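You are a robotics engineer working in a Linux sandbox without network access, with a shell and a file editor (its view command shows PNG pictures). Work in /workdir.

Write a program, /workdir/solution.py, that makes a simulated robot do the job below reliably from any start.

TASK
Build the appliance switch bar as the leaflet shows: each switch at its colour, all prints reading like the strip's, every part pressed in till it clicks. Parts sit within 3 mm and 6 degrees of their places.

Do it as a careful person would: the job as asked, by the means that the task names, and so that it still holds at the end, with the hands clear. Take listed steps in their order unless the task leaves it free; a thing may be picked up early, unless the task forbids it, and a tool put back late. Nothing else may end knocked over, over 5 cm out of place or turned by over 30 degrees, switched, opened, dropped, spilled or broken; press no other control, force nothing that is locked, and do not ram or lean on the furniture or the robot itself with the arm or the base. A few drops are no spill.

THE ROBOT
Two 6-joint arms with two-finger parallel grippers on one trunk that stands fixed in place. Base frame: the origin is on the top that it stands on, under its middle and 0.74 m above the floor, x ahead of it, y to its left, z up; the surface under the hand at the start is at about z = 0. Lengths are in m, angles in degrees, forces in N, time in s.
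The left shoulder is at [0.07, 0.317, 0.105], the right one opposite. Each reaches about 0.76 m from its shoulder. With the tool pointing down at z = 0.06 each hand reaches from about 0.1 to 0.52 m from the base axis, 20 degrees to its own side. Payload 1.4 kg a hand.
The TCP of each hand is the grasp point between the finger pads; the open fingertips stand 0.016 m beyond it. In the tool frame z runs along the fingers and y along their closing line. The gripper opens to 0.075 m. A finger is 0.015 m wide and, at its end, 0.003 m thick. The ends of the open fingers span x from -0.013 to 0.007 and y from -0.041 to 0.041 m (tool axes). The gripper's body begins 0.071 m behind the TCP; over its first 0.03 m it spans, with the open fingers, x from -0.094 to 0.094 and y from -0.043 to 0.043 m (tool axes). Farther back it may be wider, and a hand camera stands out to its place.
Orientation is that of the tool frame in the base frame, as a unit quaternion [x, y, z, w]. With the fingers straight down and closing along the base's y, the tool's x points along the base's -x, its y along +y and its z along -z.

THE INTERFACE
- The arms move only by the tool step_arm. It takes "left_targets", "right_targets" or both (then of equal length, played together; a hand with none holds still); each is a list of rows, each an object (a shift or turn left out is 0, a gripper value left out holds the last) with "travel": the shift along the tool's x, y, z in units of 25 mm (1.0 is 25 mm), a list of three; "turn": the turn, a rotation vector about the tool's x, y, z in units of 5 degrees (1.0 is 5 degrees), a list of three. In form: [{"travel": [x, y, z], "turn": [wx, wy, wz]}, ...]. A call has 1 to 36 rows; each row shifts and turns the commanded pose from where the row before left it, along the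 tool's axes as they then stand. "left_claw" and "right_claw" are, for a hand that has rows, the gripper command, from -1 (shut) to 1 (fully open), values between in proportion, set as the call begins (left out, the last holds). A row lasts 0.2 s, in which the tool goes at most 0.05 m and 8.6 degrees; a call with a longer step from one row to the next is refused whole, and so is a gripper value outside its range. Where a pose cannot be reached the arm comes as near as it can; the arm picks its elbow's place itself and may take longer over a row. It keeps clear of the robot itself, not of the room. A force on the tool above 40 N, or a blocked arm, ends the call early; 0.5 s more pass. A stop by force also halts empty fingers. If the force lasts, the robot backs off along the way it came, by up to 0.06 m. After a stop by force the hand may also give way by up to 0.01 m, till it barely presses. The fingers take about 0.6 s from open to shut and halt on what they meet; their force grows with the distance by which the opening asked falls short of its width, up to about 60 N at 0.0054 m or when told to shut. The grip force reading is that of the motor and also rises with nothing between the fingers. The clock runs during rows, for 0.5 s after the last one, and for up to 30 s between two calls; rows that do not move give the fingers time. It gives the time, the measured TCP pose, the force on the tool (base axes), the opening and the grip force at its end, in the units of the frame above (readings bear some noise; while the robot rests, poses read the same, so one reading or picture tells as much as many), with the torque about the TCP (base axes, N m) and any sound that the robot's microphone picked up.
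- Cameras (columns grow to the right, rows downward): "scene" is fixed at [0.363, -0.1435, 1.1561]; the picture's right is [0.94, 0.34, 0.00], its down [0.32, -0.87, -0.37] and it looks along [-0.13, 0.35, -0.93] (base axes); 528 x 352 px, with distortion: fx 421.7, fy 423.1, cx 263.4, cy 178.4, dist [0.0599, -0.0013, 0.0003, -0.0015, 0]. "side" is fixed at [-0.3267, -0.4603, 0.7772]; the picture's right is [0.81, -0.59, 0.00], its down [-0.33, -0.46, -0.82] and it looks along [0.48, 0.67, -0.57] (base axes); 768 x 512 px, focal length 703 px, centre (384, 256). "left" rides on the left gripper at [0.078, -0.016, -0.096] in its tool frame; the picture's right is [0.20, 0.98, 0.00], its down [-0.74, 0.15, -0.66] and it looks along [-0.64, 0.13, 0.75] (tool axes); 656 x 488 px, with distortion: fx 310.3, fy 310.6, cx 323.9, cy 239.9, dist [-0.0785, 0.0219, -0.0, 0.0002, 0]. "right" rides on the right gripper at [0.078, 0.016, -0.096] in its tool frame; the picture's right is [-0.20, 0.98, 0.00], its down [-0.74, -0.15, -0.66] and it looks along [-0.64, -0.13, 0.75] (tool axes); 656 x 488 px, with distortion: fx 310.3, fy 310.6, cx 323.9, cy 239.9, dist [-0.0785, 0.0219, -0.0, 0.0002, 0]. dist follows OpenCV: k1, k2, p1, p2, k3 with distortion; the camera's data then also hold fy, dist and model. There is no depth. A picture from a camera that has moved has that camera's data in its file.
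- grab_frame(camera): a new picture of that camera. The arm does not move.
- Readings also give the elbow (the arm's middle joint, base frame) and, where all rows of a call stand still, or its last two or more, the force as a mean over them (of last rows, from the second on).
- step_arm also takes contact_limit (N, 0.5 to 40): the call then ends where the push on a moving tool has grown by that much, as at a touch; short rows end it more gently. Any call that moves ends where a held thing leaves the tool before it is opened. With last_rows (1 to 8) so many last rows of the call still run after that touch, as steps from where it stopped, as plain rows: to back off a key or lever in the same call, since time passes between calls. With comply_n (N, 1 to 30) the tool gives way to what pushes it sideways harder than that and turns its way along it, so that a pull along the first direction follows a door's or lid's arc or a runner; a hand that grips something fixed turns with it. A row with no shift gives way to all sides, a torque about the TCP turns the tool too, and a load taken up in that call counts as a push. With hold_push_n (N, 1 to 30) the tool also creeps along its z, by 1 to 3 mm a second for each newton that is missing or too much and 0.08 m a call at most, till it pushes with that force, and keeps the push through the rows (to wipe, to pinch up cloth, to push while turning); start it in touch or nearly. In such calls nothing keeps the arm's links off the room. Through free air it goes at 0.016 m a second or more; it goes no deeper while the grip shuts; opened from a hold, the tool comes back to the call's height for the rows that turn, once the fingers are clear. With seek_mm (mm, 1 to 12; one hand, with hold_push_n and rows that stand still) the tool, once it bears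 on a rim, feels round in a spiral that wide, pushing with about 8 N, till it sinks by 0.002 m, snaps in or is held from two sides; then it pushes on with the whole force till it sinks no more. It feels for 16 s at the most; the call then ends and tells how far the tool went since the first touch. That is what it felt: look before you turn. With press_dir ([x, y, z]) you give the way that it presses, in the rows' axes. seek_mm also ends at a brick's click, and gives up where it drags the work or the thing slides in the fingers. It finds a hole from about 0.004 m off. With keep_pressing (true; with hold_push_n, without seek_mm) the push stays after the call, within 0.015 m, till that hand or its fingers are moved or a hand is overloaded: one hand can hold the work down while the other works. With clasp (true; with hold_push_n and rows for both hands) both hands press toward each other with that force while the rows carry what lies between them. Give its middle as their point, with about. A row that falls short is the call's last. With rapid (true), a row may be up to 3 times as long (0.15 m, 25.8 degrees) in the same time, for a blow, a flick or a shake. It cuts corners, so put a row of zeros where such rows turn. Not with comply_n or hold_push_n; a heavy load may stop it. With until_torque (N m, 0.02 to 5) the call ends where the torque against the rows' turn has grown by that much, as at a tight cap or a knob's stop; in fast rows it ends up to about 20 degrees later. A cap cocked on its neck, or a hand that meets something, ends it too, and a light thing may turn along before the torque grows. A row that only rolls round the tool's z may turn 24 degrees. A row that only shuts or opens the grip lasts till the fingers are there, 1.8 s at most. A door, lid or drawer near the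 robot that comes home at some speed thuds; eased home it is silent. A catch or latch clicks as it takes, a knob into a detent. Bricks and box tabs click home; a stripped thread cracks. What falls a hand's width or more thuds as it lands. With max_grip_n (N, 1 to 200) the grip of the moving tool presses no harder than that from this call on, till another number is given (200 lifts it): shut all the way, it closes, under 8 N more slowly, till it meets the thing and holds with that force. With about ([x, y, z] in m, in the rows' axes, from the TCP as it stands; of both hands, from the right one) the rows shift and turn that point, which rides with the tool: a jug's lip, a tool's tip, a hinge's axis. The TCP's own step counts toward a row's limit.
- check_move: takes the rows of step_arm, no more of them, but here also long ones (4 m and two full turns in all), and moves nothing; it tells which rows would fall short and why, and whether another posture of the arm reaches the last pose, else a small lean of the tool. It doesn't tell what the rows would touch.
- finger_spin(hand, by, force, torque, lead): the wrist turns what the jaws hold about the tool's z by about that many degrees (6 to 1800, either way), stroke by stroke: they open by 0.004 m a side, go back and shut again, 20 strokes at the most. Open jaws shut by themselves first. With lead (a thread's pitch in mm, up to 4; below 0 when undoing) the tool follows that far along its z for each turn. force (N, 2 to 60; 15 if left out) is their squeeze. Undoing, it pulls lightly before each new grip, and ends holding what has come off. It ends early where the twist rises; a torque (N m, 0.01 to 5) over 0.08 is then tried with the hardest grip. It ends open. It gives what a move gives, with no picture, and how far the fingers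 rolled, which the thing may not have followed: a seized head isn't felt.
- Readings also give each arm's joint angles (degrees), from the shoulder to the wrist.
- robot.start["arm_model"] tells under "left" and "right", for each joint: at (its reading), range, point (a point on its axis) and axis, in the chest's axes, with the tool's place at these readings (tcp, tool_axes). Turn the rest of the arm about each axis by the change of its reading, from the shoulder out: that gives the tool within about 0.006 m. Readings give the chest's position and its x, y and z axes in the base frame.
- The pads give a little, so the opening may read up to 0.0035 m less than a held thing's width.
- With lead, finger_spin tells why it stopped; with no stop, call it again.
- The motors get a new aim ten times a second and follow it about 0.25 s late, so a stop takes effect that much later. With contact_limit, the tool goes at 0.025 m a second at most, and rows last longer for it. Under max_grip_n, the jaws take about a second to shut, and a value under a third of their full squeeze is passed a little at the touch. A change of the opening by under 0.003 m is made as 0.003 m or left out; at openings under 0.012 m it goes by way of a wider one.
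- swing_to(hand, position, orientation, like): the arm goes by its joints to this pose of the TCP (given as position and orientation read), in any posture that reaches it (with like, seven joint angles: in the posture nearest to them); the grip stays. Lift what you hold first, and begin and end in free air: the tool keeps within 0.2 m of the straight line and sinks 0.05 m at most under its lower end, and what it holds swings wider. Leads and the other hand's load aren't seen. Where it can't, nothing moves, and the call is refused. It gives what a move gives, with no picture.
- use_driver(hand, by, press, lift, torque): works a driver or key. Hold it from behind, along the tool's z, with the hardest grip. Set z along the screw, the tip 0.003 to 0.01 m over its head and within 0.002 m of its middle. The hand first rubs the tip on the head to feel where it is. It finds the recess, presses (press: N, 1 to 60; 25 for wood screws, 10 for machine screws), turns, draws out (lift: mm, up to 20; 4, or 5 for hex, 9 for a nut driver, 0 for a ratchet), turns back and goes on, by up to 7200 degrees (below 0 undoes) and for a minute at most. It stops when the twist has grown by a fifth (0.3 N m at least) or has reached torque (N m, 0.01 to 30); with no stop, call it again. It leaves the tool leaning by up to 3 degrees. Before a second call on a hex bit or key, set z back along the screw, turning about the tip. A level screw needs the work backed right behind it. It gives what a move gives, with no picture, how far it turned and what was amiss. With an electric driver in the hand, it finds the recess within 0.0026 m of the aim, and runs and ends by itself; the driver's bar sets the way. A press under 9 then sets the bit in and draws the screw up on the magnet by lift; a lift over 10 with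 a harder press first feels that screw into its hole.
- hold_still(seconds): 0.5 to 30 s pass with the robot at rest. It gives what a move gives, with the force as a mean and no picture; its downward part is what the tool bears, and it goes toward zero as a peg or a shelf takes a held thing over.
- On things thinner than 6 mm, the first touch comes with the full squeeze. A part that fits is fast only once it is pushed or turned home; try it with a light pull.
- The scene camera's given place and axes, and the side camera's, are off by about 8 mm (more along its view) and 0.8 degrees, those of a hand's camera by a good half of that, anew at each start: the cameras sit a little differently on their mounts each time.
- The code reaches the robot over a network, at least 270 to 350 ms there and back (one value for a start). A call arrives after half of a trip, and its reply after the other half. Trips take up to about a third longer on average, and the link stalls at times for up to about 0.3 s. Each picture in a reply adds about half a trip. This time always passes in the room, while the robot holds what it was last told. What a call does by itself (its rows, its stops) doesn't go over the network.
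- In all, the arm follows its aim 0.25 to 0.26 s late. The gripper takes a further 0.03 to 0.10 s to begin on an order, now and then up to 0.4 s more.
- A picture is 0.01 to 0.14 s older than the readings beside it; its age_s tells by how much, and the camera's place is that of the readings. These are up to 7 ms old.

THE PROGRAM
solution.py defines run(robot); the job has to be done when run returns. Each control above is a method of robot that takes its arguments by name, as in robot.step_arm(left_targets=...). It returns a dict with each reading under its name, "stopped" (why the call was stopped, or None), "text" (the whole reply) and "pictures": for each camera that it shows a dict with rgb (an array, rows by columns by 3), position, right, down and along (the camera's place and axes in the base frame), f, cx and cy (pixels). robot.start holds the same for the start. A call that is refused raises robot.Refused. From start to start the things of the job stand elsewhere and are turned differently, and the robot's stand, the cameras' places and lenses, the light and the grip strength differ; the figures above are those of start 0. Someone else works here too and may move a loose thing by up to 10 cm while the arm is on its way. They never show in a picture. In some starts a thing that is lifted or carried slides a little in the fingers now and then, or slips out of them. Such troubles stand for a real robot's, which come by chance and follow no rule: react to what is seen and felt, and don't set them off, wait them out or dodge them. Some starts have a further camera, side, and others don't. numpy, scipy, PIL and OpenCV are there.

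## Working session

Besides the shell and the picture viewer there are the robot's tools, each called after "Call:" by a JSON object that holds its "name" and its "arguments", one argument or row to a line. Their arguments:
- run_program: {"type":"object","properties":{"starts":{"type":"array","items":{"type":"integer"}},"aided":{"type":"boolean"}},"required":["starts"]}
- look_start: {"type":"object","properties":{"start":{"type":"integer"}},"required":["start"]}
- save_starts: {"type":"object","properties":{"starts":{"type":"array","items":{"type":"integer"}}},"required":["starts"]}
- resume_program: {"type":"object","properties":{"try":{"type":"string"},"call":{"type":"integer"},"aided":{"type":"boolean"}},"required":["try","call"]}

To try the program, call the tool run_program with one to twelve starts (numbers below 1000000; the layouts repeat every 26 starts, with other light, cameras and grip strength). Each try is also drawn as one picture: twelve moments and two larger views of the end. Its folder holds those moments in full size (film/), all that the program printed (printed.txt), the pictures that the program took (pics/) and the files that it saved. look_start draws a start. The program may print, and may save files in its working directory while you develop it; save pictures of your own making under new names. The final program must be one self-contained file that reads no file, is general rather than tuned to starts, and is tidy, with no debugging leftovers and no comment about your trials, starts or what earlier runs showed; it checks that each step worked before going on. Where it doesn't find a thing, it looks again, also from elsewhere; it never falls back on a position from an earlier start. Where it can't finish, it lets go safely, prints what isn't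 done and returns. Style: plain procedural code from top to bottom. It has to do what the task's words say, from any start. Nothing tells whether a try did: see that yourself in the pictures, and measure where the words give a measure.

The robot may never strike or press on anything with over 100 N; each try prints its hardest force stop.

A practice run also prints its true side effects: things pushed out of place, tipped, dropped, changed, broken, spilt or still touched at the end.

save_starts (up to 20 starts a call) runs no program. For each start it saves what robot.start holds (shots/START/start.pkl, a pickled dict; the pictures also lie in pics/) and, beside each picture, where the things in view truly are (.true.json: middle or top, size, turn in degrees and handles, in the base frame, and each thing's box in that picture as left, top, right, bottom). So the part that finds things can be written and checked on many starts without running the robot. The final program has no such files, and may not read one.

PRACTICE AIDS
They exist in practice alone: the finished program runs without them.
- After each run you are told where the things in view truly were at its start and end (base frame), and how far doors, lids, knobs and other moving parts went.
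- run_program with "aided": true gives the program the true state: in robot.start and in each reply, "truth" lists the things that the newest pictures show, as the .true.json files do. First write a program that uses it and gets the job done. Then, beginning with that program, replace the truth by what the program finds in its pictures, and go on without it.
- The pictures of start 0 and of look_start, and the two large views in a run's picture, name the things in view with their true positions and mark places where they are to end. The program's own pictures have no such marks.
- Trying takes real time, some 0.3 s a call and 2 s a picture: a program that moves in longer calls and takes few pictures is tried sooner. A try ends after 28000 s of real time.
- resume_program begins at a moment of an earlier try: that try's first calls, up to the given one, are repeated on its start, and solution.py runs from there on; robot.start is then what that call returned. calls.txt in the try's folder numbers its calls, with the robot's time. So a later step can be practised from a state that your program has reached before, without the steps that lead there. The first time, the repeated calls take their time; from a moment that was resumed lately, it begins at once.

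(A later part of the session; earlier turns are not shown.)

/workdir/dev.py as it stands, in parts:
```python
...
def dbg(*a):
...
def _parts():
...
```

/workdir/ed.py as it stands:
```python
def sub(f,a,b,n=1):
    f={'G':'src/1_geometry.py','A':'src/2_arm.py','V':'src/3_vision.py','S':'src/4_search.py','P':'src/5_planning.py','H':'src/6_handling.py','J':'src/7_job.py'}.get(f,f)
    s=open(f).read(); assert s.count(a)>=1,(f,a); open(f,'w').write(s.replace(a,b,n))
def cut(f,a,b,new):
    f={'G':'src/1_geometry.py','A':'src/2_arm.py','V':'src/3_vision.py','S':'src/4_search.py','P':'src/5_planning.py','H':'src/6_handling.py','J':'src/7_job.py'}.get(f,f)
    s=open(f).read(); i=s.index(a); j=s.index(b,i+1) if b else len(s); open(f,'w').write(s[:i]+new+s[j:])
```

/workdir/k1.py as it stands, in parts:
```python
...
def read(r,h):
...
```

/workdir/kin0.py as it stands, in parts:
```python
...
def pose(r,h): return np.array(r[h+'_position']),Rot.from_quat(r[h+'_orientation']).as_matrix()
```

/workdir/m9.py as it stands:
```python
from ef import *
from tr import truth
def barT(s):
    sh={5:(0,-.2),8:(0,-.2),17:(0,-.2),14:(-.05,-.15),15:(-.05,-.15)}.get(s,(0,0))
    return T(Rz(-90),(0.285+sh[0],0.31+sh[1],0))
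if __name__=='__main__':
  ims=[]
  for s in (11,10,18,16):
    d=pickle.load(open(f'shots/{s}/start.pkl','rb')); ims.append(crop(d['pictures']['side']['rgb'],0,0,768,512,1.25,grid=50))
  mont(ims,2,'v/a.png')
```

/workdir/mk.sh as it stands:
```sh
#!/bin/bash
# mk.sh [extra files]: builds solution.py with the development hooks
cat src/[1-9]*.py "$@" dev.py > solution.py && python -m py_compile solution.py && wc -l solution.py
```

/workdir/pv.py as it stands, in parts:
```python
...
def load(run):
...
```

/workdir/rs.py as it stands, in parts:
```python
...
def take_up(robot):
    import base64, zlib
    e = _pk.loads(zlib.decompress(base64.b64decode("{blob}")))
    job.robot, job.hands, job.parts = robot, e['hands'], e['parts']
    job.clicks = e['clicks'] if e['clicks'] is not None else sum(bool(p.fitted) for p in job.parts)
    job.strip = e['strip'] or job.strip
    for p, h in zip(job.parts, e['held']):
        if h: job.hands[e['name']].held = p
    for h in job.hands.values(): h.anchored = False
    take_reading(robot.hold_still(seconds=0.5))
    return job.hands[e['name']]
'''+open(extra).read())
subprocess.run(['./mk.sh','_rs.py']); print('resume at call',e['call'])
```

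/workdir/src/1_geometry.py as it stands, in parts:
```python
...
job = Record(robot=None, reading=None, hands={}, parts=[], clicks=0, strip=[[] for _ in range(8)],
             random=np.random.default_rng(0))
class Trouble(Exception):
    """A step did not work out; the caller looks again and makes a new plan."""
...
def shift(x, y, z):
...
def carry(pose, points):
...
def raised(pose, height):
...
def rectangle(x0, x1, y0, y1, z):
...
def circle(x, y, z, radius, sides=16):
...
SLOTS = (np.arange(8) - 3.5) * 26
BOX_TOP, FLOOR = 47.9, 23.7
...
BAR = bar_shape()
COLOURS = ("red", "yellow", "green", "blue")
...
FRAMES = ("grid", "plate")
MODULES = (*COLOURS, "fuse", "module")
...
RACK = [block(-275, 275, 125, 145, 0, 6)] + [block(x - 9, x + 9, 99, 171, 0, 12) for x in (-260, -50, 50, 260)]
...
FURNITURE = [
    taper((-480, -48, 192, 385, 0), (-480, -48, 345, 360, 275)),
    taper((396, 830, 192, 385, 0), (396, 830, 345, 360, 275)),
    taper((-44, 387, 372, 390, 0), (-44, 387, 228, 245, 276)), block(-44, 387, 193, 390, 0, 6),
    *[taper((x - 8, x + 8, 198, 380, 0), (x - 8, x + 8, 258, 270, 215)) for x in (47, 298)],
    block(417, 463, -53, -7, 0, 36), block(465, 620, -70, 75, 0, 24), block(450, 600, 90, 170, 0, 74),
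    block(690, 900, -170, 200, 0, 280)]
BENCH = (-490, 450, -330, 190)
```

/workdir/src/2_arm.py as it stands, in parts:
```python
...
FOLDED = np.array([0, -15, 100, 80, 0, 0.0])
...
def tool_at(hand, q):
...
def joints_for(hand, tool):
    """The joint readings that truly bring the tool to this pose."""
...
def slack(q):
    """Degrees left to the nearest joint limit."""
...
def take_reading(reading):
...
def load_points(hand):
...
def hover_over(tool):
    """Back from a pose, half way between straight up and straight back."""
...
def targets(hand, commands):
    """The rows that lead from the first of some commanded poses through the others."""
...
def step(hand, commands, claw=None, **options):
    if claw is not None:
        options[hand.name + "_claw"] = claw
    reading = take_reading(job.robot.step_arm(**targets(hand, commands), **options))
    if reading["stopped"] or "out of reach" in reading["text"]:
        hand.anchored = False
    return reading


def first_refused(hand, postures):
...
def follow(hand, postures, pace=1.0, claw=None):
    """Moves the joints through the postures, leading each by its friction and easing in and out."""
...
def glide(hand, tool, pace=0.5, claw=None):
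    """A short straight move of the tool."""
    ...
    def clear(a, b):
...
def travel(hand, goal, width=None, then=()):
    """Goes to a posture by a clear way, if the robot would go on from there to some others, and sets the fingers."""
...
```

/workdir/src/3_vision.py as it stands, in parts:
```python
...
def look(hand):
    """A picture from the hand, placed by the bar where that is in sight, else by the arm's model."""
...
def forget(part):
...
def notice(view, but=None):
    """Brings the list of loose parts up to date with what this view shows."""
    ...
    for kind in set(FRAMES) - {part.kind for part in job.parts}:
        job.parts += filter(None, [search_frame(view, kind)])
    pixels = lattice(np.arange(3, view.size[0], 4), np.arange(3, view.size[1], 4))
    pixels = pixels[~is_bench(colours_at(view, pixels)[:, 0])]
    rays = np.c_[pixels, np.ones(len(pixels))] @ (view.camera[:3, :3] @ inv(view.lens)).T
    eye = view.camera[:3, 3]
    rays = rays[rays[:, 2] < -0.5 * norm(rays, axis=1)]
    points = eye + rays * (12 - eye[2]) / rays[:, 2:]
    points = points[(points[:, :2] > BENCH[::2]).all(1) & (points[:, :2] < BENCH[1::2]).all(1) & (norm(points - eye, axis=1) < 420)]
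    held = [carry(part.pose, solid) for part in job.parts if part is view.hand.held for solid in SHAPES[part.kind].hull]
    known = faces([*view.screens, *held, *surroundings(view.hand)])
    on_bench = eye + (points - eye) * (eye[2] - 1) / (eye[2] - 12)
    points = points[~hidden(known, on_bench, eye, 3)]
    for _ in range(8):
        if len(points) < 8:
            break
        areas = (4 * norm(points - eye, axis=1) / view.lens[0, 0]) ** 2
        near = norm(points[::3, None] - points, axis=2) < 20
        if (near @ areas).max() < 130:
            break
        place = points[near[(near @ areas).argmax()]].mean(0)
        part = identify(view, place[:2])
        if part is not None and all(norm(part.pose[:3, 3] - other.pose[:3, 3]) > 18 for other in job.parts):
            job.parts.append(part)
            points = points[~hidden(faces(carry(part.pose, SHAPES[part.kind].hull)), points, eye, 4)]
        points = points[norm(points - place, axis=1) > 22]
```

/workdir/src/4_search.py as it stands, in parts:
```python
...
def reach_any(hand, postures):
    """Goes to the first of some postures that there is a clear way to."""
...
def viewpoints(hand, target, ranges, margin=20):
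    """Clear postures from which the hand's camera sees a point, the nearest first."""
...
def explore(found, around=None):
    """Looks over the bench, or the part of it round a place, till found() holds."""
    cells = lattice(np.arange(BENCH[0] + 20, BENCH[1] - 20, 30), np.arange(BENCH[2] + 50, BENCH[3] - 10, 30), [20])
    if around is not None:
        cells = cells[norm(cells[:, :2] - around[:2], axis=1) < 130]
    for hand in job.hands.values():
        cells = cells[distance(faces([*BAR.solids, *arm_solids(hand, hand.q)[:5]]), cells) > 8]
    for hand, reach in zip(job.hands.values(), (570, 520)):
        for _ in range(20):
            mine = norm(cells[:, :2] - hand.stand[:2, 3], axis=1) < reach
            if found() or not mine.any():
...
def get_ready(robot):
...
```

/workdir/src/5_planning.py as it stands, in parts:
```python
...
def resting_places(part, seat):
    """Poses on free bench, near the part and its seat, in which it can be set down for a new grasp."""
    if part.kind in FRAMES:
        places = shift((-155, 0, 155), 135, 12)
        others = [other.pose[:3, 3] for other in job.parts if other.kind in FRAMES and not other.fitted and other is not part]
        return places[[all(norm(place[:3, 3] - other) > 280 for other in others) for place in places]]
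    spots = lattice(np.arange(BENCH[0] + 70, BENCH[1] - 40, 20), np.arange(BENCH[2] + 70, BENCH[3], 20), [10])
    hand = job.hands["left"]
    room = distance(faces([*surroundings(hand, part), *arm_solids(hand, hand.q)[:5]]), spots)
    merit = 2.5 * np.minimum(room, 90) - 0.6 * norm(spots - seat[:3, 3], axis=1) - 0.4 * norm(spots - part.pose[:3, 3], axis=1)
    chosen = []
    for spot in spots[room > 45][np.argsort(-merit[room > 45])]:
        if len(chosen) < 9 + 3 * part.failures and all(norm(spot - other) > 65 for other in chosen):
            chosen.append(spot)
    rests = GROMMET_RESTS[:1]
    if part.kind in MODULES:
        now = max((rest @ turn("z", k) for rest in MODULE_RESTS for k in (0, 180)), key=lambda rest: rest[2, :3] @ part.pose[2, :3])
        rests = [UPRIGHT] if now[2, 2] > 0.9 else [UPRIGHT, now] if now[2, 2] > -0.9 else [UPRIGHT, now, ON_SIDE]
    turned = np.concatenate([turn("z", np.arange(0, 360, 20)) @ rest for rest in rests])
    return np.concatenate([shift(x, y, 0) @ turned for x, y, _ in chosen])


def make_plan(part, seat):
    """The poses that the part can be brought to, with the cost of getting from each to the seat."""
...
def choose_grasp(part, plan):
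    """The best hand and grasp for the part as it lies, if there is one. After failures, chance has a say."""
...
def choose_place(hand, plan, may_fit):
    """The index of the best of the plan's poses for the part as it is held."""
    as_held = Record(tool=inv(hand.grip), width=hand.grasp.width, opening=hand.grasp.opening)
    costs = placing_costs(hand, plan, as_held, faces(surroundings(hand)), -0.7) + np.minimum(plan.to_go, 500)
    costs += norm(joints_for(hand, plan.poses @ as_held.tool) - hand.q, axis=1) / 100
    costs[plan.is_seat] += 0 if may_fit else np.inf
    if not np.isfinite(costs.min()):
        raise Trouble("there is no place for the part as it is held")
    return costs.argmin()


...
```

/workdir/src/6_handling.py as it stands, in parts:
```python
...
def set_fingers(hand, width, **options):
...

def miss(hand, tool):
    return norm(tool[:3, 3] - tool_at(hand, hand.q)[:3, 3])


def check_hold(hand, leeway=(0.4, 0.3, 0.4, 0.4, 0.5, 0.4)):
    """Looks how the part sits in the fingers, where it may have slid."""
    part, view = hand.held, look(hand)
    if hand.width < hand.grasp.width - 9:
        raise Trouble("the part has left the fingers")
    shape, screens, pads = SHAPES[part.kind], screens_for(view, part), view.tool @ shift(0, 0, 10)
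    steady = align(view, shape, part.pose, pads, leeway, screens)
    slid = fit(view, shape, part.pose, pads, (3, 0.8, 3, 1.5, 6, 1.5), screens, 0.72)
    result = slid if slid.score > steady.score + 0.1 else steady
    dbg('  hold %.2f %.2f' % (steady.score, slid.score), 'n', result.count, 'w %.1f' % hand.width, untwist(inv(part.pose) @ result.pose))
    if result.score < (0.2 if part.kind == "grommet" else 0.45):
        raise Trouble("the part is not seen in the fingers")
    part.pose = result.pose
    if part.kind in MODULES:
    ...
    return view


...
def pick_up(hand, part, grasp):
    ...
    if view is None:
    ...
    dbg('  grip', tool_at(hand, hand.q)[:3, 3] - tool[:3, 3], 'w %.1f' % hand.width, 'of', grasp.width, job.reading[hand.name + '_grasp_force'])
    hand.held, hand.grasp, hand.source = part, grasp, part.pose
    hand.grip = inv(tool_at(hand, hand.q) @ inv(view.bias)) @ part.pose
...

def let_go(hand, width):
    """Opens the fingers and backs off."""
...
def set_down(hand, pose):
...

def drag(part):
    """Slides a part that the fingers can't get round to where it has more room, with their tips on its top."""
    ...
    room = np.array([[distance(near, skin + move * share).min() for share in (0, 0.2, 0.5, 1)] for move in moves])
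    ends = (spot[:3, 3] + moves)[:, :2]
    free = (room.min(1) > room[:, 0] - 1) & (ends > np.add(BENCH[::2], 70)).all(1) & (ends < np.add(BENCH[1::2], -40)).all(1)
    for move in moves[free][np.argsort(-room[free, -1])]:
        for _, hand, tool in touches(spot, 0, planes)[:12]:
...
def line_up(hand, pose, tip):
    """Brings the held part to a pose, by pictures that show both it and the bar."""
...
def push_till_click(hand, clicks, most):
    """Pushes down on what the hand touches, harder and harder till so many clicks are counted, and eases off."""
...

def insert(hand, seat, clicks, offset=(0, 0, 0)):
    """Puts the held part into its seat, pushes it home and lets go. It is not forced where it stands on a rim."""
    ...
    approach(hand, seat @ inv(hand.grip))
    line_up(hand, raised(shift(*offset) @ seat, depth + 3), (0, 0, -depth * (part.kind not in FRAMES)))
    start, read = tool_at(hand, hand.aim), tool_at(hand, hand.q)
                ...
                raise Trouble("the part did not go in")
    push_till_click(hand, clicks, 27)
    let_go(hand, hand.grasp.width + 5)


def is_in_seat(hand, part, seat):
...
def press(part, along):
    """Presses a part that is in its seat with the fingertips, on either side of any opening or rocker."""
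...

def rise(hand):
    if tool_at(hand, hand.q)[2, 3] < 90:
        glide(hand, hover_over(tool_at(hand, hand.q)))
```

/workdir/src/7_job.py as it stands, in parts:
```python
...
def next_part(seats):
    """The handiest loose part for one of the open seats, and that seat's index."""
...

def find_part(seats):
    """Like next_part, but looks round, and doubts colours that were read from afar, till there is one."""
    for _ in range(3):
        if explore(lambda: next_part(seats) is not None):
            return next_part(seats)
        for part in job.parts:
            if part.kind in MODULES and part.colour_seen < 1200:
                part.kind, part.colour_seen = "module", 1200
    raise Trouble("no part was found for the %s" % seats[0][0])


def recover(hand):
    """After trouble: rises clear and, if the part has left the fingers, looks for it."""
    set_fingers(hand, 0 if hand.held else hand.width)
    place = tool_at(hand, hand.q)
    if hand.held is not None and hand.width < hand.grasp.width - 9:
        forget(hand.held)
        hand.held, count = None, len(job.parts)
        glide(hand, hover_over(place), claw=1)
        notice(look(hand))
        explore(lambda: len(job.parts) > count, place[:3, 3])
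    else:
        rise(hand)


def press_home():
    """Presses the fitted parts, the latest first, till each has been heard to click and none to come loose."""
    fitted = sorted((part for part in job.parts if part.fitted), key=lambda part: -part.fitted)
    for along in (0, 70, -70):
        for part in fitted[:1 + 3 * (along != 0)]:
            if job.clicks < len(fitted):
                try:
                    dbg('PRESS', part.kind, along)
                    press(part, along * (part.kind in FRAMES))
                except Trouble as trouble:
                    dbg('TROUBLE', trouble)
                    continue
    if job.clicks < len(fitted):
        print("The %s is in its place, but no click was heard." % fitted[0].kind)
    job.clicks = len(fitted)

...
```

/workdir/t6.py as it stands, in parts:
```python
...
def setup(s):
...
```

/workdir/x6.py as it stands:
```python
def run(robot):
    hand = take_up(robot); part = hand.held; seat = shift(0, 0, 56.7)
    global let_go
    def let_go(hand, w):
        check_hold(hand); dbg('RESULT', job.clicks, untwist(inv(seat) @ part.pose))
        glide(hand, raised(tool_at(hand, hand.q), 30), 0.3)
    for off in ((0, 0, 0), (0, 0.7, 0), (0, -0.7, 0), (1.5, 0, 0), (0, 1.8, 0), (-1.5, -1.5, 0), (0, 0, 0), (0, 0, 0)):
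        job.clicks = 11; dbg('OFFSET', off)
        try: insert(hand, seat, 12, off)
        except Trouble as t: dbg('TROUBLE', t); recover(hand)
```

```bash
cd /workdir && export OMP_NUM_THREADS=1 && python - <<'E'
s=open('rs.py').read()
s=s.replace("    for h in job.hands.values(): h.anchored = False\n","    for h in job.hands.values():\n        h.anchored = False\n        if not hasattr(h,'aside'): h.aside = np.r_[75*(h.side>0),FOLDED[1:]]\n")
open('rs.py','w').write(s)
E
python rs.py 015_start6 149 x6.py; cat lg.sh; cat pz.py; cat pv.py; cat en.py
```

```text
1632 solution.py
resume at call 678
#!/bin/bash
# lg.sh RUN pattern : filtered log
for d in runs/$1*; do echo "== $d"; grep -E "${2:-TROUBLE|SEATED|Error|real time}" $d/dev.txt | cut -c1-${3:-150}; done
# pz.py RUN kind k... : zoom on the held (or nearest to the tool) part of a kind
exec(open("pv.py").read().split("if __name__")[0])
L=load(sys.argv[1]); kind=sys.argv[2]; ims=[]; ks=[int(a) for a in sys.argv[3:]]
for k in ks:
    v=restore(L,k); n=restore(L,k,min(k+1,len(L)-1)) if 0 else v
    p=v.hand.held or min([p for p in job.parts if kind in (p.kind,'any')],key=lambda p:norm(p.pose[:3,3]-v.tool[:3,3]))
    pose=v.tool@v.hand.grip if p is v.hand.held else p.pose
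    r=80 if p.kind not in FRAMES else 240
    im=draw(v,[(SHAPES[p.kind],pose)],2 if r<100 else 1,around(v,pose[:3,3],r)); ims.append((255*(im/255.)**.6).astype(np.uint8))
mont(ims,min(4 if r<100 else 3,len(ims)),'v/a.png',ks)
import sys,pickle,glob
exec(''.join(open(f).read() for f in sorted(glob.glob('src/[1-9]*.py'))))
from mont import mont
np.set_printoptions(suppress=True,linewidth=200,precision=2)
def load(run):
    return pickle.load(open(glob.glob(f'runs/{run}*/views.pkl')[0],'rb'))
def restore(L,k,parts_from=None):
    e=L[k]; p=dict(e['pic']); p['rgb']=cv2.imdecode(p['rgb'],1)
    v=make_view(p,e['camera']); v.tool=e['tool']; v.placed=e['placed']; v.doubt=e['doubt']; v.screens=e['screens']; v.bias=e['bias']
    [setattr(h,'aside',np.r_[75*(h.side>0),FOLDED[1:]]) for h in e['hands'].values()]
    job.hands=e['hands']; v.hand=job.hands[e['hand'].name]
    job.parts=L[k if parts_from is None else parts_from]['parts']
    for x,h in zip(job.parts,e['held']):
        if h and parts_from is None: v.hand.held=x
    return v
def draw(v,items,z=1,box=None,dots=True):
    im=np.clip(v.rgb[:,:,::-1],0,255).astype(np.uint8)
    x0,y0,x1,y1=box or (0,0,*v.size)
    im=cv2.resize(im[y0:y1,x0:x1],None,fx=z,fy=z,interpolation=cv2.INTER_CUBIC)
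    for shape,pose in items:
        pts,_=visible_edges(v,shape,pose)
        for x,y in project(v,pts,pose):
            cv2.circle(im,(int(round((x-x0+.5)*z-.5)),int(round((y-y0+.5)*z-.5))),0 if z<3 else 1,(255,0,255),-1)
    return im
def around(v,pt,r):
    x,y=project(v,[pt])[0].astype(int); x=int(np.clip(x,r,v.size[0]-r)); y=int(np.clip(y,r,v.size[1]-r)); return (x-r,y-r,x+r,y+r)
if __name__=='__main__':
    L=load(sys.argv[1]); ims=[]; ks=[int(a) for a in sys.argv[2:]]
    for k in ks:
        v=restore(L,k); items=[(SHAPES[p.kind],v.tool@v.hand.grip if p is v.hand.held else p.pose) for p in job.parts]
        ims.append(draw(v,items+[(BAR,np.eye(4))] if len(ks)<3 else [],1 if len(ks)>1 else 2))
    mont(ims,min(len(ks),2 if len(ks)<5 else 3),'v/a.png',ks)
import sys,glob,re
for d in sorted(sum((glob.glob(f'runs/{a}*') for a in sys.argv[1:]),[])):
    kind=None;out={}
    for l in open(d+'/dev.txt'):
        m=re.search(r'PLACE (\w+)',l)
        if m: kind=m[1] if m[1] in('grommet','grid','plate') else 'mod'; cur=[]; n=0; f=None
        m=re.search(r'  line \[(.*)\]',l)
        if m: last=[float(x) for x in m[1].split(',')]; n+=1
        m=re.search(r'reached ([-\d.]+)',l)
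        if m: cur.append(m[1])
        if 'SEEK' in l: cur.append('s')
        m=re.search(r'push \d+ f ([-\d.]+)',l)
        if m: f=m[1]
        if 'SEATED' in l or 'not go in' in l: out.setdefault(kind,[]).append('%d(%.1f,%.1f)%s%s'%(n,last[0],last[1],'>'.join(cur),' FAIL' if 'not go' in l else ' f%s'%f))
    for k,v in out.items(): print(d[5:],k,' | '.join(v))
```

View /workdir/start0/pics/000_side.png

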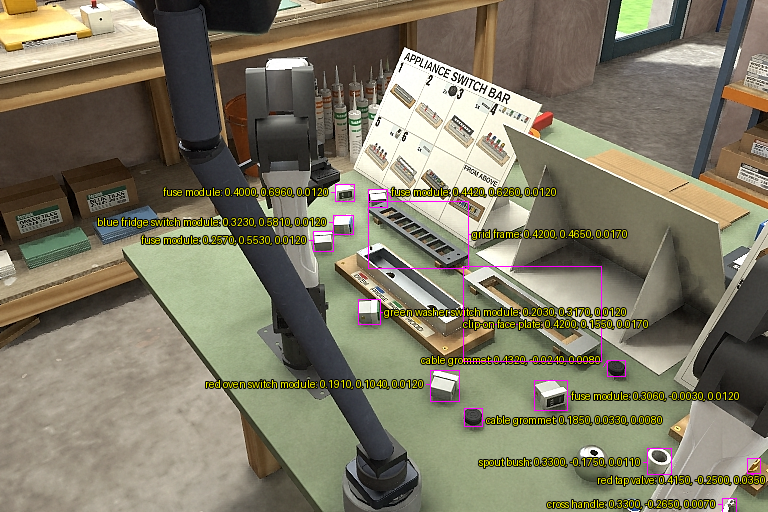

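Call:
{"name": "resume_program", "arguments": {
  "try": "015_start6",
  "call": 678
}}

```text
start 6: the program ran to its end; ended at 1265 s after 132 calls; force stops 0; side effects: grid plate is still touched; picture: runs/019_start6/film.png
truly, at the start (base frame, m): cable grommet middle [0.321, 0.098, 0.008], turned -81.0 degrees; cable grommet middle [0.109, -0.083, 0.008], turned -51.0 degrees; grid frame middle [0.42, 0.465, 0.017], turned -90.0 degrees; red oven switch module middle [0.173, 0.207, 0.012], turned 10.0 degrees; blue fridge switch module middle [0.191, 0.418, 0.012], turned 154.0 degrees; green washer switch module middle [0.36, 0.262, 0.012], turned 179.0 degrees; yellow hood switch module middle [0.156, 0.603, 0.012], turned -175.0 degrees; fuse module middle [0.32, 0.526, 0.012], turned 46.0 degrees; fuse module middle [0.259, 0.605, 0.012], turned -47.0 degrees; fuse module middle [0.179, 0.05, 0.012], turned -88.0 degrees; fuse module middle [0.179, 0.504, 0.012], turned -110.0 degrees; clip-on face plate middle [0.42, 0.155, 0.017], turned -90.0 degrees; red tap valve middle [0.415, -0.25, 0.035], turned -90.0 degrees; cross handle middle [0.33, -0.265, 0.007], turned -100.0 degrees; blue tap valve middle [0.415, -0.18, 0.035], turned -90.0 degrees; spout bush middle [0.33, -0.175, 0.011], turned -90.0 degrees
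truly, at the end (base frame, m): cable grommet middle [0.285, 0.25, 0.024], turned -46.0 degrees; cable grommet middle [0.285, 0.37, 0.024], turned 24.0 degrees; grid frame middle [0.291, 0.305, 0.073], turned -90.0 degrees; red oven switch module middle [0.291, 0.396, 0.075], turned -90.0 degrees; blue fridge switch module middle [0.291, 0.344, 0.074], turned -90.0 degrees; green washer switch module middle [0.291, 0.292, 0.074], turned -90.0 degrees; yellow hood switch module middle [0.291, 0.24, 0.073], turned -90.0 degrees; fuse module middle [0.291, 0.37, 0.074], turned -90.0 degrees; fuse module middle [0.291, 0.318, 0.073], turned -90.0 degrees; fuse module middle [0.291, 0.214, 0.072], turned -90.0 degrees; fuse module middle [0.291, 0.266, 0.072], turned -90.0 degrees; clip-on face plate middle [0.292, 0.304, 0.083], turned -90.0 degrees; pillar base ring middle [0.245, -0.275, 0.004], turned -90.0 degrees; cross handle middle [0.33, -0.265, 0.007], turned -100.0 degrees; blue index button middle [0.245, -0.2, 0.008], turned -90.0 degrees; spout bush middle [0.33, -0.175, 0.011], turned -90.0 degrees
 File "solution.py", line 1594, in run
    except Trouble as t: dbg('TROUBLE', t); recover(hand)
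                                            ~~~~~~~^^^^^^
  File "solution.py", line 1498, in recover
    rise(hand)
    ~~~~^^^^^^
  File "solution.py", line 1459, in rise
    glide(hand, hover_over(tool_at(hand, hand.q)))
    ~~~~~^^^^^^^^^^^^^^^^^^^^^^^^^^^^^^^^^^^^^^^^^
  File "solution.py", line 501, in glide
    raise Trouble("a pose is out of reach")
<run_path>.Trouble: a pose is out of reach
```

```bash
cd /workdir && grep -vE "look|  hold|   part" runs/019_start6/dev.txt | cut -c1-230 | head -80
```

```text
[1 1027s v-1] OFFSET (0, 0, 0)
[5 1030s v0]   line [6.1, -0.8, 26.8, -1.4, 0.0, 0.3] True
[10 1035s v1]   line [1.2, 0.6, 0.5, 0.6, -0.4, -0.2] True
[12 1037s v2]   line [0.1, 0.1, 0.4, 0.3, -0.1, -0.0] True
[13 1040s v2]    enter -1 reached 5.2 [0.4 0.4] [0.5, -2.5, 8.9]
[14 1040s v2]   REPLY step_arm None | ['the left tool went since the first touch: [0.0002, -0.0025, -0.0039]'] ['the left tool went since the first touch']
[14 1057s v2]    SEEK reached 0.8 [5.  0.1] [0.7, 2.8, 5.4]
[16 1059s v2]    push 6 f 8.1 moved [-1.3  0.6  0.2]
[17 1060s v2]    push 11 f 12.9 moved [-1.3  0.6 -0.6]
[18 1060s v2]   REPLY step_arm None | ['heard: snap'] ['heard']
[18 1061s v2]    push 16 f 15.9 moved [-2.   0.5 -1.8]
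[20 1062s v3] RESULT 12 [ 1.   0.2 -0.6  0.4  1.3  0.6]
[21 1062s v3]   REPLY step_arm None | ['heard: pop'] ['heard']
[21 1065s v3] OFFSET (0, 0.7, 0)
[24 1066s v4]   line [11.1, -0.9, 22.8, -0.6, -0.8, -0.3] False
[29 1072s v5]   line [-0.2, 0.4, -0.1, 0.7, -0.2, -0.2] False
[31 1074s v6]   line [-0.6, -0.3, -1.0, 2.7, -1.0, 0.2] False
[36 1079s v7]   line [0.3, 0.5, 0.2, 1.1, -0.7, 0.4] False
[38 1081s v8]   line [0.2, 0.8, 1.1, 1.3, -0.7, -0.3] False
[39 1084s v8]    enter -1 reached 6.7 [-1.5  0.8] [0.9, -1.0, 5.9]
[40 1084s v8]   REPLY step_arm stopped in row 2 (left hand): it sank and bears again, or is held from two sides; the commanded pose is now the measured one | ['the left tool went since the first touch: [-0.0025, -0.0039, -0.0058]'
[40 1099s v8]    SEEK reached 1.3 [ 2.4 -2.2] [-0.3, 0.4, 0.3]
[42 1101s v8]    push 6 f 7.8 moved [ 0.4  0.6 -1.5]
[43 1102s v8]    push 11 f 11.0 moved [ 0.4  0.9 -2. ]
[44 1102s v8]   REPLY step_arm None | ['heard: snap'] ['heard']
[44 1103s v8]    push 16 f 11.9 moved [-0.4  0.9 -3. ]
[46 1104s v9] RESULT 12 [ 1.   0.2 -0.8  4.8  0.5  0.2]
[47 1104s v9]   REPLY step_arm None | ['heard: pop'] ['heard']
[47 1107s v9] OFFSET (0, -0.7, 0)
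[50 1109s v10]   line [14.5, 3.4, 20.9, -0.3, -1.4, 0.2] False
[54 1113s v11]   line [0.3, -0.2, -0.2, 0.8, -0.6, -0.2] False
[56 1115s v12]   line [-0.1, -0.4, 0.5, 1.5, -0.2, 0.4] False
[58 1117s v13]   line [-0.8, 0.1, 0.6, 1.3, -0.3, -0.1] False
[60 1119s v14]   line [0.1, 0.2, -0.1, 1.4, -0.6, -0.0] False
[61 1121s v14]    enter -1 reached 3.7 [-0.6  1.2] [-1.7, -2.2, 3.8]
[62 1121s v14]   REPLY step_arm None | ['the left tool went since the first touch: [-0.0012, -0.0014, -0.0009]'] ['the left tool went since the first touch']
[62 1138s v14]    SEEK reached 2.2 [ 2.  -0.2] [-3.1, 1.2, 4.9]
[64 1140s v14]    push 6 f 6.5 moved [-0.3  0.4  0.3]
[65 1141s v14]    push 11 f 7.7 moved [-1.1  0.8 -2.4]
[66 1142s v14]    push 16 f 10.3 moved [-1.4  1.  -3.5]
[67 1142s v14]   REPLY step_arm None | ['heard: snap'] ['heard']
[67 1143s v14]    push 21 f 14.9 moved [-1.1  1.  -5. ]
[69 1145s v15] RESULT 12 [ 0.8  0.3 -0.6  5.8  0.3  0.3]
[70 1145s v15]   REPLY step_arm None | ['heard: pop'] ['heard']
[70 1147s v15] OFFSET (1.5, 0, 0)
[73 1149s v16]   line [10.3, 3.1, 25.1, -0.0, -0.6, 0.2] True
[76 1152s v17]   line [0.1, 0.2, -0.5, -0.1, -0.5, -0.2] True
[77 1155s v17]    enter -1 reached 4.2 [-1.6  0.4] [-2.3, -2.7, 5.6]
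[78 1155s v17]   REPLY step_arm None | ['the left tool went since the first touch: [-0.0015, -0.0013, -0.004]'] ['the left tool went since the first touch']
[78 1172s v17]    SEEK reached -0.4 [ 1.7 -1.4] [1.7, 3.3, 5.5]
[80 1174s v17]    push 6 f 6.7 moved [-1.6  0.3  0.2]
[81 1175s v17]    push 11 f 10.9 moved [-2.4  0.7 -0.2]
[82 1176s v17]    push 16 f 13.5 moved [-2.2  0.8 -0.6]
[83 1177s v17]    push 21 f 15.4 moved [-2.4  1.  -1. ]
[84 1178s v17]    push 26 f 18.4 moved [-2.4  0.9 -1.5]
[85 1178s v17]   REPLY step_arm None | ['heard: snap'] ['heard']
[85 1179s v17]    push 31 f 23.4 moved [-2.   0.3 -3.1]
[87 1180s v18] RESULT 12 [ 0.6  0.4 -0.4  7.9 -0.1 -0.4]
[88 1180s v18]   REPLY step_arm None | ['heard: pop'] ['heard']
[88 1184s v18] OFFSET (0, 1.8, 0)
[91 1186s v19]   line [18.9, 2.0, 18.5, 0.2, -1.6, 0.3] False
[93 1188s v20]   line [3.8, 1.0, -6.3, -0.2, -1.3, 0.5] False
[95 1190s v21]   line [4.2, 0.8, -6.5, -0.2, -1.4, 0.4] False
[97 1192s v22]   line [3.8, 1.2, -6.5, -0.1, -1.4, 0.4] False
[99 1194s v23]   line [3.8, 1.3, -6.4, 0.0, -1.4, 0.4] False
[100 1196s v23]    enter -1 reached 4.5 [-3.6 -1.8] [-2.0, -1.9, 2.0]
[101 1196s v23]   REPLY step_arm None | ['the left tool went since the first touch: [-0.001, -0.0001, -0.0022]'] ['the left tool went since the first touch']
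[101 1213s v23]    SEEK reached 1.5 [-3.  -3.3] [0.3, -2.3, 4.7]
[103 1215s v23]    push 6 f 7.3 moved [-0.7  0.7 -0.4]
[104 1216s v23]    push 11 f 9.5 moved [-0.9  0.5 -0.9]
[105 1217s v23]    push 16 f 10.8 moved [-0.8  0.7 -1.8]
[106 1218s v23]    push 21 f 13.2 moved [-0.4  0.8 -2.7]
[107 1219s v23]    push 26 f 16.2 moved [-0.1  0.4 -3.6]
[108 1220s v23]    push 31 f 22.6 moved [-0.   0.5 -4. ]
[109 1222s v23]    push 36 f 23.5 moved [-0.   0.2 -4.4]
[110 1222s v23]    push 41 f 26.2 moved [-0.7 -1.4 -6.3]
[111 1224s v23]    push 46 f 28.5 moved [-0.9 -1.5 -7.2]
[113 1226s v24] RESULT 11 [-0.1  0.1  1.6  7.2  0.3 -0.2]
[114 1229s v24] OFFSET (-1.5, -1.5, 0)
[117 1231s v25]   line [21.3, 6.3, 17.9, 0.7, -1.8, 0.5] False
```

View /workdir/runs/019_start6/film.png

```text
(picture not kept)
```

```bash
cd /workdir && ls runs | tr '\n' ' '; for d in runs/01[0-8]*; do [ -f $d/dev.txt ] && grep -B4 -A1 -E "left the|leaves|slip|thud" $d/dev.txt | grep -vE "   part" | grep -E "PICK|PLACE|REPLY|grip|TROUBLE" | cut -c1-210 | sed "s|^|${d:5} |"; done | head -70
```

```text
003_start0 004_start0 005_start0 006_start1 006_start2 006_start20 006_start24 007_start1 007_start2 007_start3 008_start1 008_start3 009_start1 010_start1 010_start3 011_start1 011_start5 012_start10 012_start6 013_start12 013_start18 013_start6 014_start12 015_start0 015_start14 015_start18 015_start6 016_start18 017_start0 017_start12 017_start18 018_start0 018_start12 019_start6 012_start6 [214 307s v54] PICK green for green at [-136.  -160.3   11.2] left cost 0 from [-0.7 -0.   0.7]
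012_start6 [221 318s v55]   grip left 2.3 w 36.9 of 38 36.1
012_start6 [222 318s v55]   REPLY step_arm stopped in row 4 (left hand): the held thing left the tool; the commanded pose is now the measured one | ['stopped in row 4 (left hand): the held thing left the tool; the command
012_start6 [222 320s v55] TROUBLE the arm was stopped: stopped in row 4 (left hand): the held thing left the tool; the commanded pose is now the measured one
013_start18 [62 117s v23]   grip [ 0.4 -0.6 -1.5] w 24.7 of 26 32.1
013_start18 [64 119s v24] PLACE grommet [280.  40.   7.] [0. 0. 1.] False False
013_start18 [65 119s v24]   REPLY step_arm stopped in row 3 (left hand): the held thing left the tool; the commanded pose is now the measured one | ['stopped in row 3 (left hand): the held thing left the tool; the commande
013_start18 [65 121s v24] TROUBLE the arm was stopped: stopped in row 3 (left hand): the held thing left the tool; the commanded pose is now the measured one
013_start6 [184 275s v47]   REPLY step_arm None | ["left hand out of reach, approached as far as the arm can: row 14 (row 14: the arm can't take that pose from this posture; short by 0.02 m and 6.0 degrees)"] ['left hand 
013_start6 [188 287s v48]   REPLY step_arm None | ['heard: thud'] ['heard']
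013_start6 [189 289s v48]   REPLY step_arm None | ['left hand out of reach, approached as far as the arm can: row 19 (row 19: joint 4 at its end (1 is at the shoulder); short by 0.005 m and 1.0 degrees)'] ['left hand out 
015_start18 [526 779s v114] PLACE fuse [260.    0.   12.3] [1.  0.  0.1] False False
015_start18 [530 782s v115]   REPLY step_arm stopped in row 5 (left hand): the held thing left the tool; the commanded pose is now the measured one | ['stopped in row 5 (left hand): the held thing left the tool; the comman
015_start18 [530 784s v115] TROUBLE the arm was stopped: stopped in row 5 (left hand): the held thing left the tool; the commanded pose is now the measured one
015_start18 [629 946s v136]   grip [-0.3  0.8  0.2] w 37.1 of 38 53.9
015_start18 [631 947s v137] PLACE fuse [320.  -60.   22.2] [0. 0. 1.] False True
015_start18 [633 947s v137]   REPLY step_arm stopped in row 15 (left hand): the held thing left the tool; the commanded pose is now the measured one | ['stopped in row 15 (left hand): the held thing left the tool; the comm
015_start18 [633 952s v137] TROUBLE the arm was stopped: stopped in row 15 (left hand): the held thing left the tool; the commanded pose is now the measured one
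015_start6 [148 210s v35]   grip [0.3 1.  2.1] w 37.1 of 38 53.2
015_start6 [150 211s v36] PLACE blue [-260.  -240.    12.3] [1.  0.  0.1] False True
015_start6 [152 211s v36]   REPLY step_arm stopped in row 6 (left hand): the held thing left the tool; the commanded pose is now the measured one | ['stopped in row 6 (left hand): the held thing left the tool; the command
015_start6 [152 214s v36] TROUBLE the arm was stopped: stopped in row 6 (left hand): the held thing left the tool; the commanded pose is now the measured one
```

```bash
cd /workdir && export OMP_NUM_THREADS=1 && python - <<'E'
import json,glob,numpy as np
lo=np.array([1e9,1e9]);hi=-lo
for d in sorted(glob.glob('shots/*'),key=lambda s:int(s.split('/')[1])):
    things={}
    for f in glob.glob(d+'/**/*.true.json',recursive=True):
        t=json.load(open(f))
        t=t if isinstance(t,list) else t.get('things',t)
        for x in t:
            things[(x['name'],tuple(np.round(x.get('middle',x.get('top')),2)))]=x
    g=[x for x in things.values() if x['name']=='grid frame']
    if not g: print(d,'no grid'); continue
    gx,gy=g[0]['middle'][:2]
    P=np.array([(-(x['middle'][1]-gy)*1000-155,(x['middle'][0]-gx)*1000+135) for x in things.values() if 'module' in x['name'] or 'grommet' in x['name']])
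    lo=np.minimum(lo,P.min(0));hi=np.maximum(hi,P.max(0))
print(lo,hi)
E
cat t6.py | head -40
```

```text
exec(open("pv.py").read().split("if __name__")[0])
import time
from tr import truth
from m9 import barT
def setup(s):
    d=pickle.load(open(f'shots/{s}/start.pkl','rb')); job.reading=d
    for n in ('left','right'): set_up_hand(n)
    take_reading(d); B=barT(s); B[:3,3]*=1000
    for h in job.hands.values(): h.stand=inv(B)@h.foot; h.q=h.aim=h.aside; h.errors=0*ERROR_SIZES; h.errors[3]=2
    job.parts=[new_part(k,p,0) for k,p in RACK_PLACES.items()]
    for t in truth(s):
        c=carry(inv(B),np.array(t['centre'])*1000)
        if 'module' in t['name']: job.parts.append(new_part(t['name'].split()[0],shift(c[0],c[1],0)@turn('z',t['yaw']-90)@shift(4.5,0,0)@ON_SIDE,0))
        if 'grommet' in t['name']: job.parts.append(new_part('grommet',shift(c[0],c[1],STEM),0))
def seat_for(p):
    return {'grommet':shift(60*np.sign(p.pose[0,3]),0,FLOOR),'grid':shift(0,0,BOX_TOP),'plate':shift(0,0,BOX_TOP+GRID_THICK)}.get(p.kind,shift(SLOTS[{'red':0,'blue':2,'green':4,'yellow':6,'fuse':7}.get(p.kind,0)],0,BOX_TOP+GRID_THICK))
if __name__=='__main__':
  for s in range(int(sys.argv[1]),int(sys.argv[2])):
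    setup(s); out=[]
    for p in job.parts:
        old=p.pose; o=''
        for k in range(7):
            plan=make_plan(p,seat_for(p))
            h,g=choose_grasp(p,plan)
            if h is None:
                if p.failures<2: p.failures+=1; o+='?'; continue
                o+='!!%s'%p.pose[:2,3].round(); break
            q0=joints_for(h,p.pose@g.tool); c0=clearance(h,q0[None],faces(surroundings(h,p)),g.opening)[0]
            h.grip=inv(g.tool); h.grasp=g; h.held=p; sv=h.q; h.q=q0
            i=choose_place(h,plan,True); p.pose=plan.poses[i]; h.held=None; h.q=sv
            o+=h.name[0].upper() if g.cost>=6 else h.name[0]
            if c0<2.5: o+='(%.1f)'%c0
            if plan.is_seat[i]: break
        p.pose=old; p.failures=0; out.append(p.kind[:3]+':'+o)
    print(s,' '.join(out),flush=True)Traceback (most recent call last):
  File "<stdin>", line 9, in <module>
    return _wrapfunc(a, 'round', decimals=decimals, out=out)
    return _wrapit(obj, method, *args, **kwds)
    result = getattr(arr, method)(*args, **kwds)
TypeError: unsupported operand type(s) for *: 'NoneType' and 'float'
```

```bash
cd /workdir && export OMP_NUM_THREADS=1 && cat > t18.py <<'E'
exec(open("t6.py").read().split("if __name__=='__main__':\n  for")[0])
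P=[]
for s in range(26):
    setup(s); P+=[p.pose[:2,3] for p in job.parts if p.kind not in FRAMES]
    if s in (0,5,14): print(s,[h.stand[:2,3] for h in job.hands.values()])
P=np.array(P); print(P.min(0),P.max(0),len(P))
im=np.full((560,1000,3),255,np.uint8)
for x,y in P: cv2.circle(im,(int(x+520),int(220-y)),3,(0,0,255),-1)
for s in [*BAR.solids,*RACK,*FURNITURE]: cv2.polylines(im,[np.int32(np.c_[s[:4,0]+520,220-s[:4,1]])],True,(0,0,0))
cv2.rectangle(im,(BENCH[0]+520,220-BENCH[3]),(BENCH[1]+520,220-BENCH[2]),(255,0,0))
cv2.imwrite('v/a.png',im)
E
python t18.py
```

```text
0 [array([  10. , -224.9]), array([ 610. , -224.9])]
5 [array([-189.9, -225. ]), array([ 410.1, -225. ])]
14 [array([-140., -175.]), array([ 460., -175.])]
[-453.55 -250.69] [434.   164.94] 260
```

View /workdir/v/a.png

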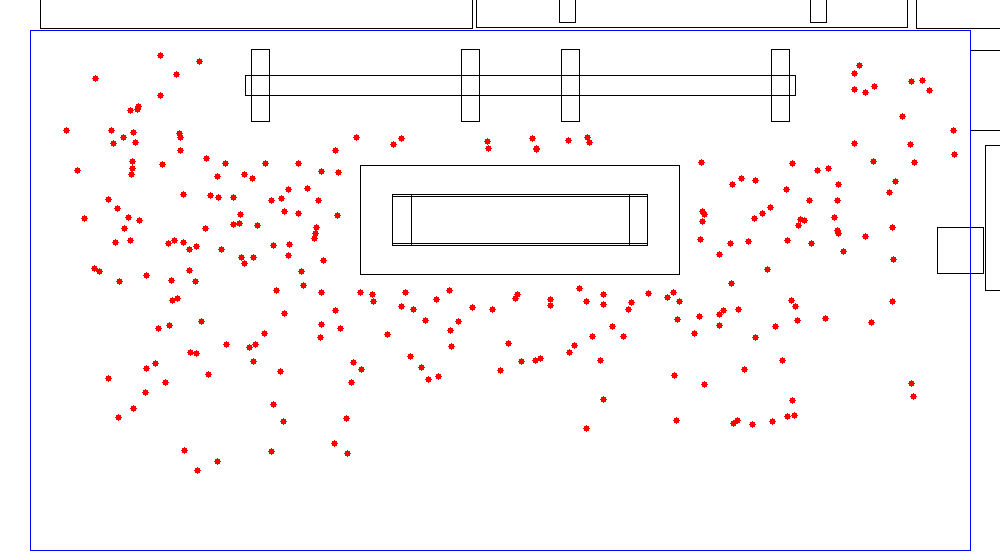

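```bash
cd /workdir && export OMP_NUM_THREADS=1 && python - <<'E'
from ed import *
# --- arm
sub('A','''    reading = take_reading(job.robot.step_arm(**targets(hand, commands), **options))
''','''    try:
        reading = take_reading(job.robot.step_arm(**targets(hand, commands), **options))
    except job.robot.Refused as refusal:
        hand.anchored = False
        raise Trouble("a move was refused: %s" % refusal)
''')
# --- vision
sub('V','''        if part is not None and all(norm(part.pose[:3, 3] - other.pose[:3, 3]) > 18 for other in job.parts):
''','''        if part is not None and is_over_bench(part.pose[:3, 3], 15) and all(
                norm(part.pose[:3, 3] - other.pose[:3, 3]) > 18 for other in job.parts):
''')
sub('V','''    points = points[(points[:, :2] > BENCH[::2]).all(1) & (points[:, :2] < BENCH[1::2]).all(1) & (norm(points - eye, axis=1) < 420)]
''','''    points = points[is_over_bench(points) & (norm(points - eye, axis=1) < 420)]
''')
sub('G','''BENCH = (-490, 450, -330, 190)
''','''BENCH = (-490, 470, -330, 200)


def is_over_bench(points, border=0):
    return ((points[..., :2] > np.add(BENCH[::2], border)) & (points[..., :2] < np.add(BENCH[1::2], -border))).all(-1)
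''')
sub('S','np.arange(BENCH[0] + 20, BENCH[1] - 20, 30), np.arange(BENCH[2] + 50, BENCH[3] - 10, 30)','np.arange(BENCH[0] + 20, BENCH[1] - 40, 30), np.arange(BENCH[2] + 50, BENCH[3] - 20, 30)')
sub('P','np.arange(BENCH[0] + 70, BENCH[1] - 40, 20), np.arange(BENCH[2] + 70, BENCH[3], 20)','np.arange(BENCH[0] + 70, BENCH[1] - 60, 20), np.arange(BENCH[2] + 70, BENCH[3] - 10, 20)')
sub('P','len(chosen) < 9 + 3 * part.failures','len(chosen) < 9 + 3 * min(part.failures, 4)')
sub('P','''    if not np.isfinite(costs.min()):
        raise Trouble("there is no place for the part as it is held")
    return costs.argmin()
''','''    return costs.argmin() if np.isfinite(costs.min()) else None
''')
sub('P','"""The index of the best of the plan\'s poses for the part as it is held."""','"""The index of the best of the plan\'s poses for the part as it is held, if it can be brought to any."""')
# --- handling
cut('H','def miss(','def check_hold','')
sub('H','''    ends = (spot[:3, 3] + moves)[:, :2]
    free = (room.min(1) > room[:, 0] - 1) & (ends > np.add(BENCH[::2], 70)).all(1) & (ends < np.add(BENCH[1::2], -40)).all(1)
''','''    free = (room.min(1) > room[:, 0] - 1) & is_over_bench(spot[:3, 3] + moves, 55)
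''')
sub('H','hand.held, hand.grasp, hand.source = part, grasp, part.pose','hand.held, hand.grasp, hand.source, hand.misfits = part, grasp, tool @ inv(view.bias), 0')
sub('H','''def drag(part):''','''def put_back(hand):
    lowest = carry(hand.source, load_points(hand))[:, 2].min()
    set_down(hand, raised(hand.source @ hand.grip, max(0, -lowest)))


def drag(part):''')
sub('H','def insert(hand, seat, clicks, offset=(0, 0, 0)):','def insert(hand, seat, clicks):')
sub('H','raised(shift(*offset) @ seat, depth + 3)','raised(seat, depth + 3)')
sub('H','''    line_up(hand, raised(seat, depth + 3)''','''    hand.misfits += 1
    line_up(hand, raised(seat, depth + 3)''')
sub('H','''    push_till_click(hand, clicks, 27)
''','''    push_till_click(hand, clicks, 30)
    if job.clicks < clicks and part.failures < 4:
        glide(hand, raised(start, 5))
        raise Trouble("the part did not click")
''')
cut('H','def rise(hand):',None,'''def rise(hand):
    """Gets a hand that is near the work clear of it."""
    tool = tool_at(hand, hand.q)
    if tool[2, 3] < 90:
        goals = [goal for goal in (hover_over(tool), raised(tool, 35)) if slack(joints_for(hand, goal)) > -3]
        if goals:
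            glide(hand, goals[0])
        else:
            follow(hand, [hand.q - (0, 7, 0, 0, 0, 0)], 0.5)
''')
# --- job
cut('J','def find_part(',None,'''def find_part(seats):
    """Like next_part, but looks round, and doubts colours that were read from afar, till there is one."""
    for _ in range(3):
        if explore(lambda: next_part(seats) is not None):
            return next_part(seats)
        for part in job.parts:
            if part.kind in MODULES and part.colour_seen < 1200:
                part.kind, part.colour_seen = "module", 1200
    return None


def recover(hand):
    """After trouble: rises clear and, if the part has left the fingers, looks for it."""
    for _ in range(3):
        try:
            set_fingers(hand, 0 if hand.held else hand.width)
            place = tool_at(hand, hand.q)[:3, 3]
            if hand.held is None or hand.width > hand.grasp.width - 9:
                return rise(hand)
            forget(hand.held)
            hand.held, count = None, len(job.parts)
            rise(hand)
            set_fingers(hand, 75)
            notice(look(hand))
            return explore(lambda: len(job.parts) > count, place)
        except Trouble as trouble:
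            dbg('TROUBLE in recovery', trouble)
            continue


def count_fitted():
    return sum(bool(part.fitted) for part in job.parts)


def press_home():
    """Presses the fitted parts, the latest first, till each has been heard to click and none to come loose."""
    fitted = sorted((part for part in job.parts if part.fitted), key=lambda part: -part.fitted)
    for along in (0, 70, -70):
        for part in fitted[:1 + 3 * (along != 0)]:
            if job.clicks < len(fitted):
                try:
                    dbg('PRESS', part.kind, along)
                    press(part, along * (part.kind in FRAMES))
                except Trouble as trouble:
                    dbg('TROUBLE', trouble)
                    continue
    if job.clicks < len(fitted):
        print("Not done: the %s is in its place, but no click was heard." % fitted[0].kind)
    job.clicks = len(fitted)


def take(part, plan):
    """Picks the part up, or makes that easier if it can't be done as it lies."""
    hand, grasp = choose_grasp(part, plan)
    if hand is not None:
        dbg('PICK', part.kind, 'at', part.pose[:3, 3], hand.name, 'cost', grasp.cost, 'from', -grasp.tool[:3, 2], 'x', grasp.tool[:3, 0])
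        return pick_up(hand, part, grasp)
    part.failures += 1
    dbg('NOGRASP', part.kind, part.pose[:3, 3], part.failures)
    if part.failures > 2:
        drag(part)


def bring(hand, plan, kind):
    """Brings the held part to its seat, or else to where it can be taken better."""
    part = hand.held
    place = choose_place(hand, plan, part.kind == kind and (kind not in MODULES or part.print_seen) and hand.misfits < 2)
    if place is None:
        dbg('PUT BACK')
        part.failures += 1
        return put_back(hand)
    pose, count = plan.poses[place], count_fitted()
    dbg('PLACE', part.kind, pose[:3, 3], pose[2, :3], plan.is_seat[place], part.print_seen)
    if not plan.is_seat[place]:
        return set_down(hand, pose)
    insert(hand, pose, count + 1)
    if job.clicks <= count and not is_in_seat(hand, part, pose):
        raise Trouble("the part is not in its seat")
    part.pose, part.fitted = pose, count + 1
    press_home()


def fill(seats):
    """Fits a part to each of the seats, given as (kind, pose), and takes those off the list."""
    for _ in range(20 * len(seats)):
        part = None
        try:
            found = find_part(seats)
            if found is None:
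                break
            index, part = found
            kind, seat = seats[index]
            plan = make_plan(part, seat)
            if all(hand.held is None for hand in job.hands.values()):
                take(part, plan)
            for hand in job.hands.values():
                if hand.held is part:
                    bring(hand, plan, kind)
        except Trouble as trouble:
            dbg('TROUBLE', trouble)
            if part is not None:
                part.failures += 1
            for hand in job.hands.values():
                if hand.held is not None or np.abs(hand.q - hand.aside).max() > 5:
                    recover(hand)
        if part is not None and part.fitted:
            del seats[index]
        if not seats:
            return
    raise Trouble("no %s could be fitted" % seats[0][0])


def switch_slots():
    """The slot of each colour, as the strip shows."""
    hand = job.hands["left"]
    for x in (-60, 60, 0, -90, 90, None):
        votes = np.array([[seen.count(colour) for seen in job.strip] for colour in COLOURS])
        slots = votes.argmax(1)
        if len(set(slots)) == len(COLOURS) and (votes.max(1) > 2 * (votes.sum(1) - votes.max(1)) + 1).all():
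            return slots
        if x is not None and reach_any(hand, job.random.permutation(viewpoints(hand, (x, -42, 18), (170, 210))[:30])):
            look(hand)
    raise Trouble("the strip could not be read")


def leave():
    """Sets down whatever is still held and takes the hands clear."""
    for hand in job.hands.values():
        for _ in range(4):
            try:
                if hand.held is not None:
                    put_back(hand)
                if np.abs(hand.q - hand.aside).max() > 5:
                    rise(hand)
                    travel(hand, hand.aside, 75)
            except Trouble:
                recover(hand)


def run(robot):
    to_do = ["grommets", "grid frame", "switches", "fuses", "face plate"]
    try:
        get_ready(robot)
        explore(lambda: len(job.parts) >= 12)
        slots, top = switch_slots(), BOX_TOP + 8.8
        dbg(slots, [''.join(v[0] for v in votes) for votes in job.strip]); _parts()
        for seats in ([("grommet", shift(x, 0, FLOOR)) for x in (-60, 60)],
                      [("grid", shift(0, 0, BOX_TOP + 0.6))],
                      [(colour, shift(SLOTS[slot], 0, top)) for colour, slot in zip(COLOURS, slots)],
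                      [("fuse", shift(x, 0, top)) for x in np.delete(SLOTS, slots)],
                      [("plate", shift(0, 0, top))]):
            fill(seats)
            del to_do[0]
    except Trouble as trouble:
        print("Not done, as %s: %s." % (trouble, ", ".join(to_do)))
    leave()
''')
sub('H',"    let_go(hand, hand.grasp.width + 5)\n","    dbg('  FITTED', part.kind, job.clicks, 'of', clicks)\n    let_go(hand, hand.grasp.width + 5)\n")
sub('en.py',"'SEATED' in l or 'not go in' in l:","'FITTED' in l and ' of ' in l or 'not go in' in l or 'not click' in l:")
sub('en.py',"' FAIL' if 'not go' in l","' FAIL' if 'not go' in l else ' NOCLICK' if 'not click' in l")
E
./mk.sh; grep -n "is_in_seat" src/*
```

```text
1687 solution.py
src/6_handling.py:187:def is_in_seat(hand, part, seat):
src/7_job.py:93:    if job.clicks <= count and not is_in_seat(hand, part, pose):
```

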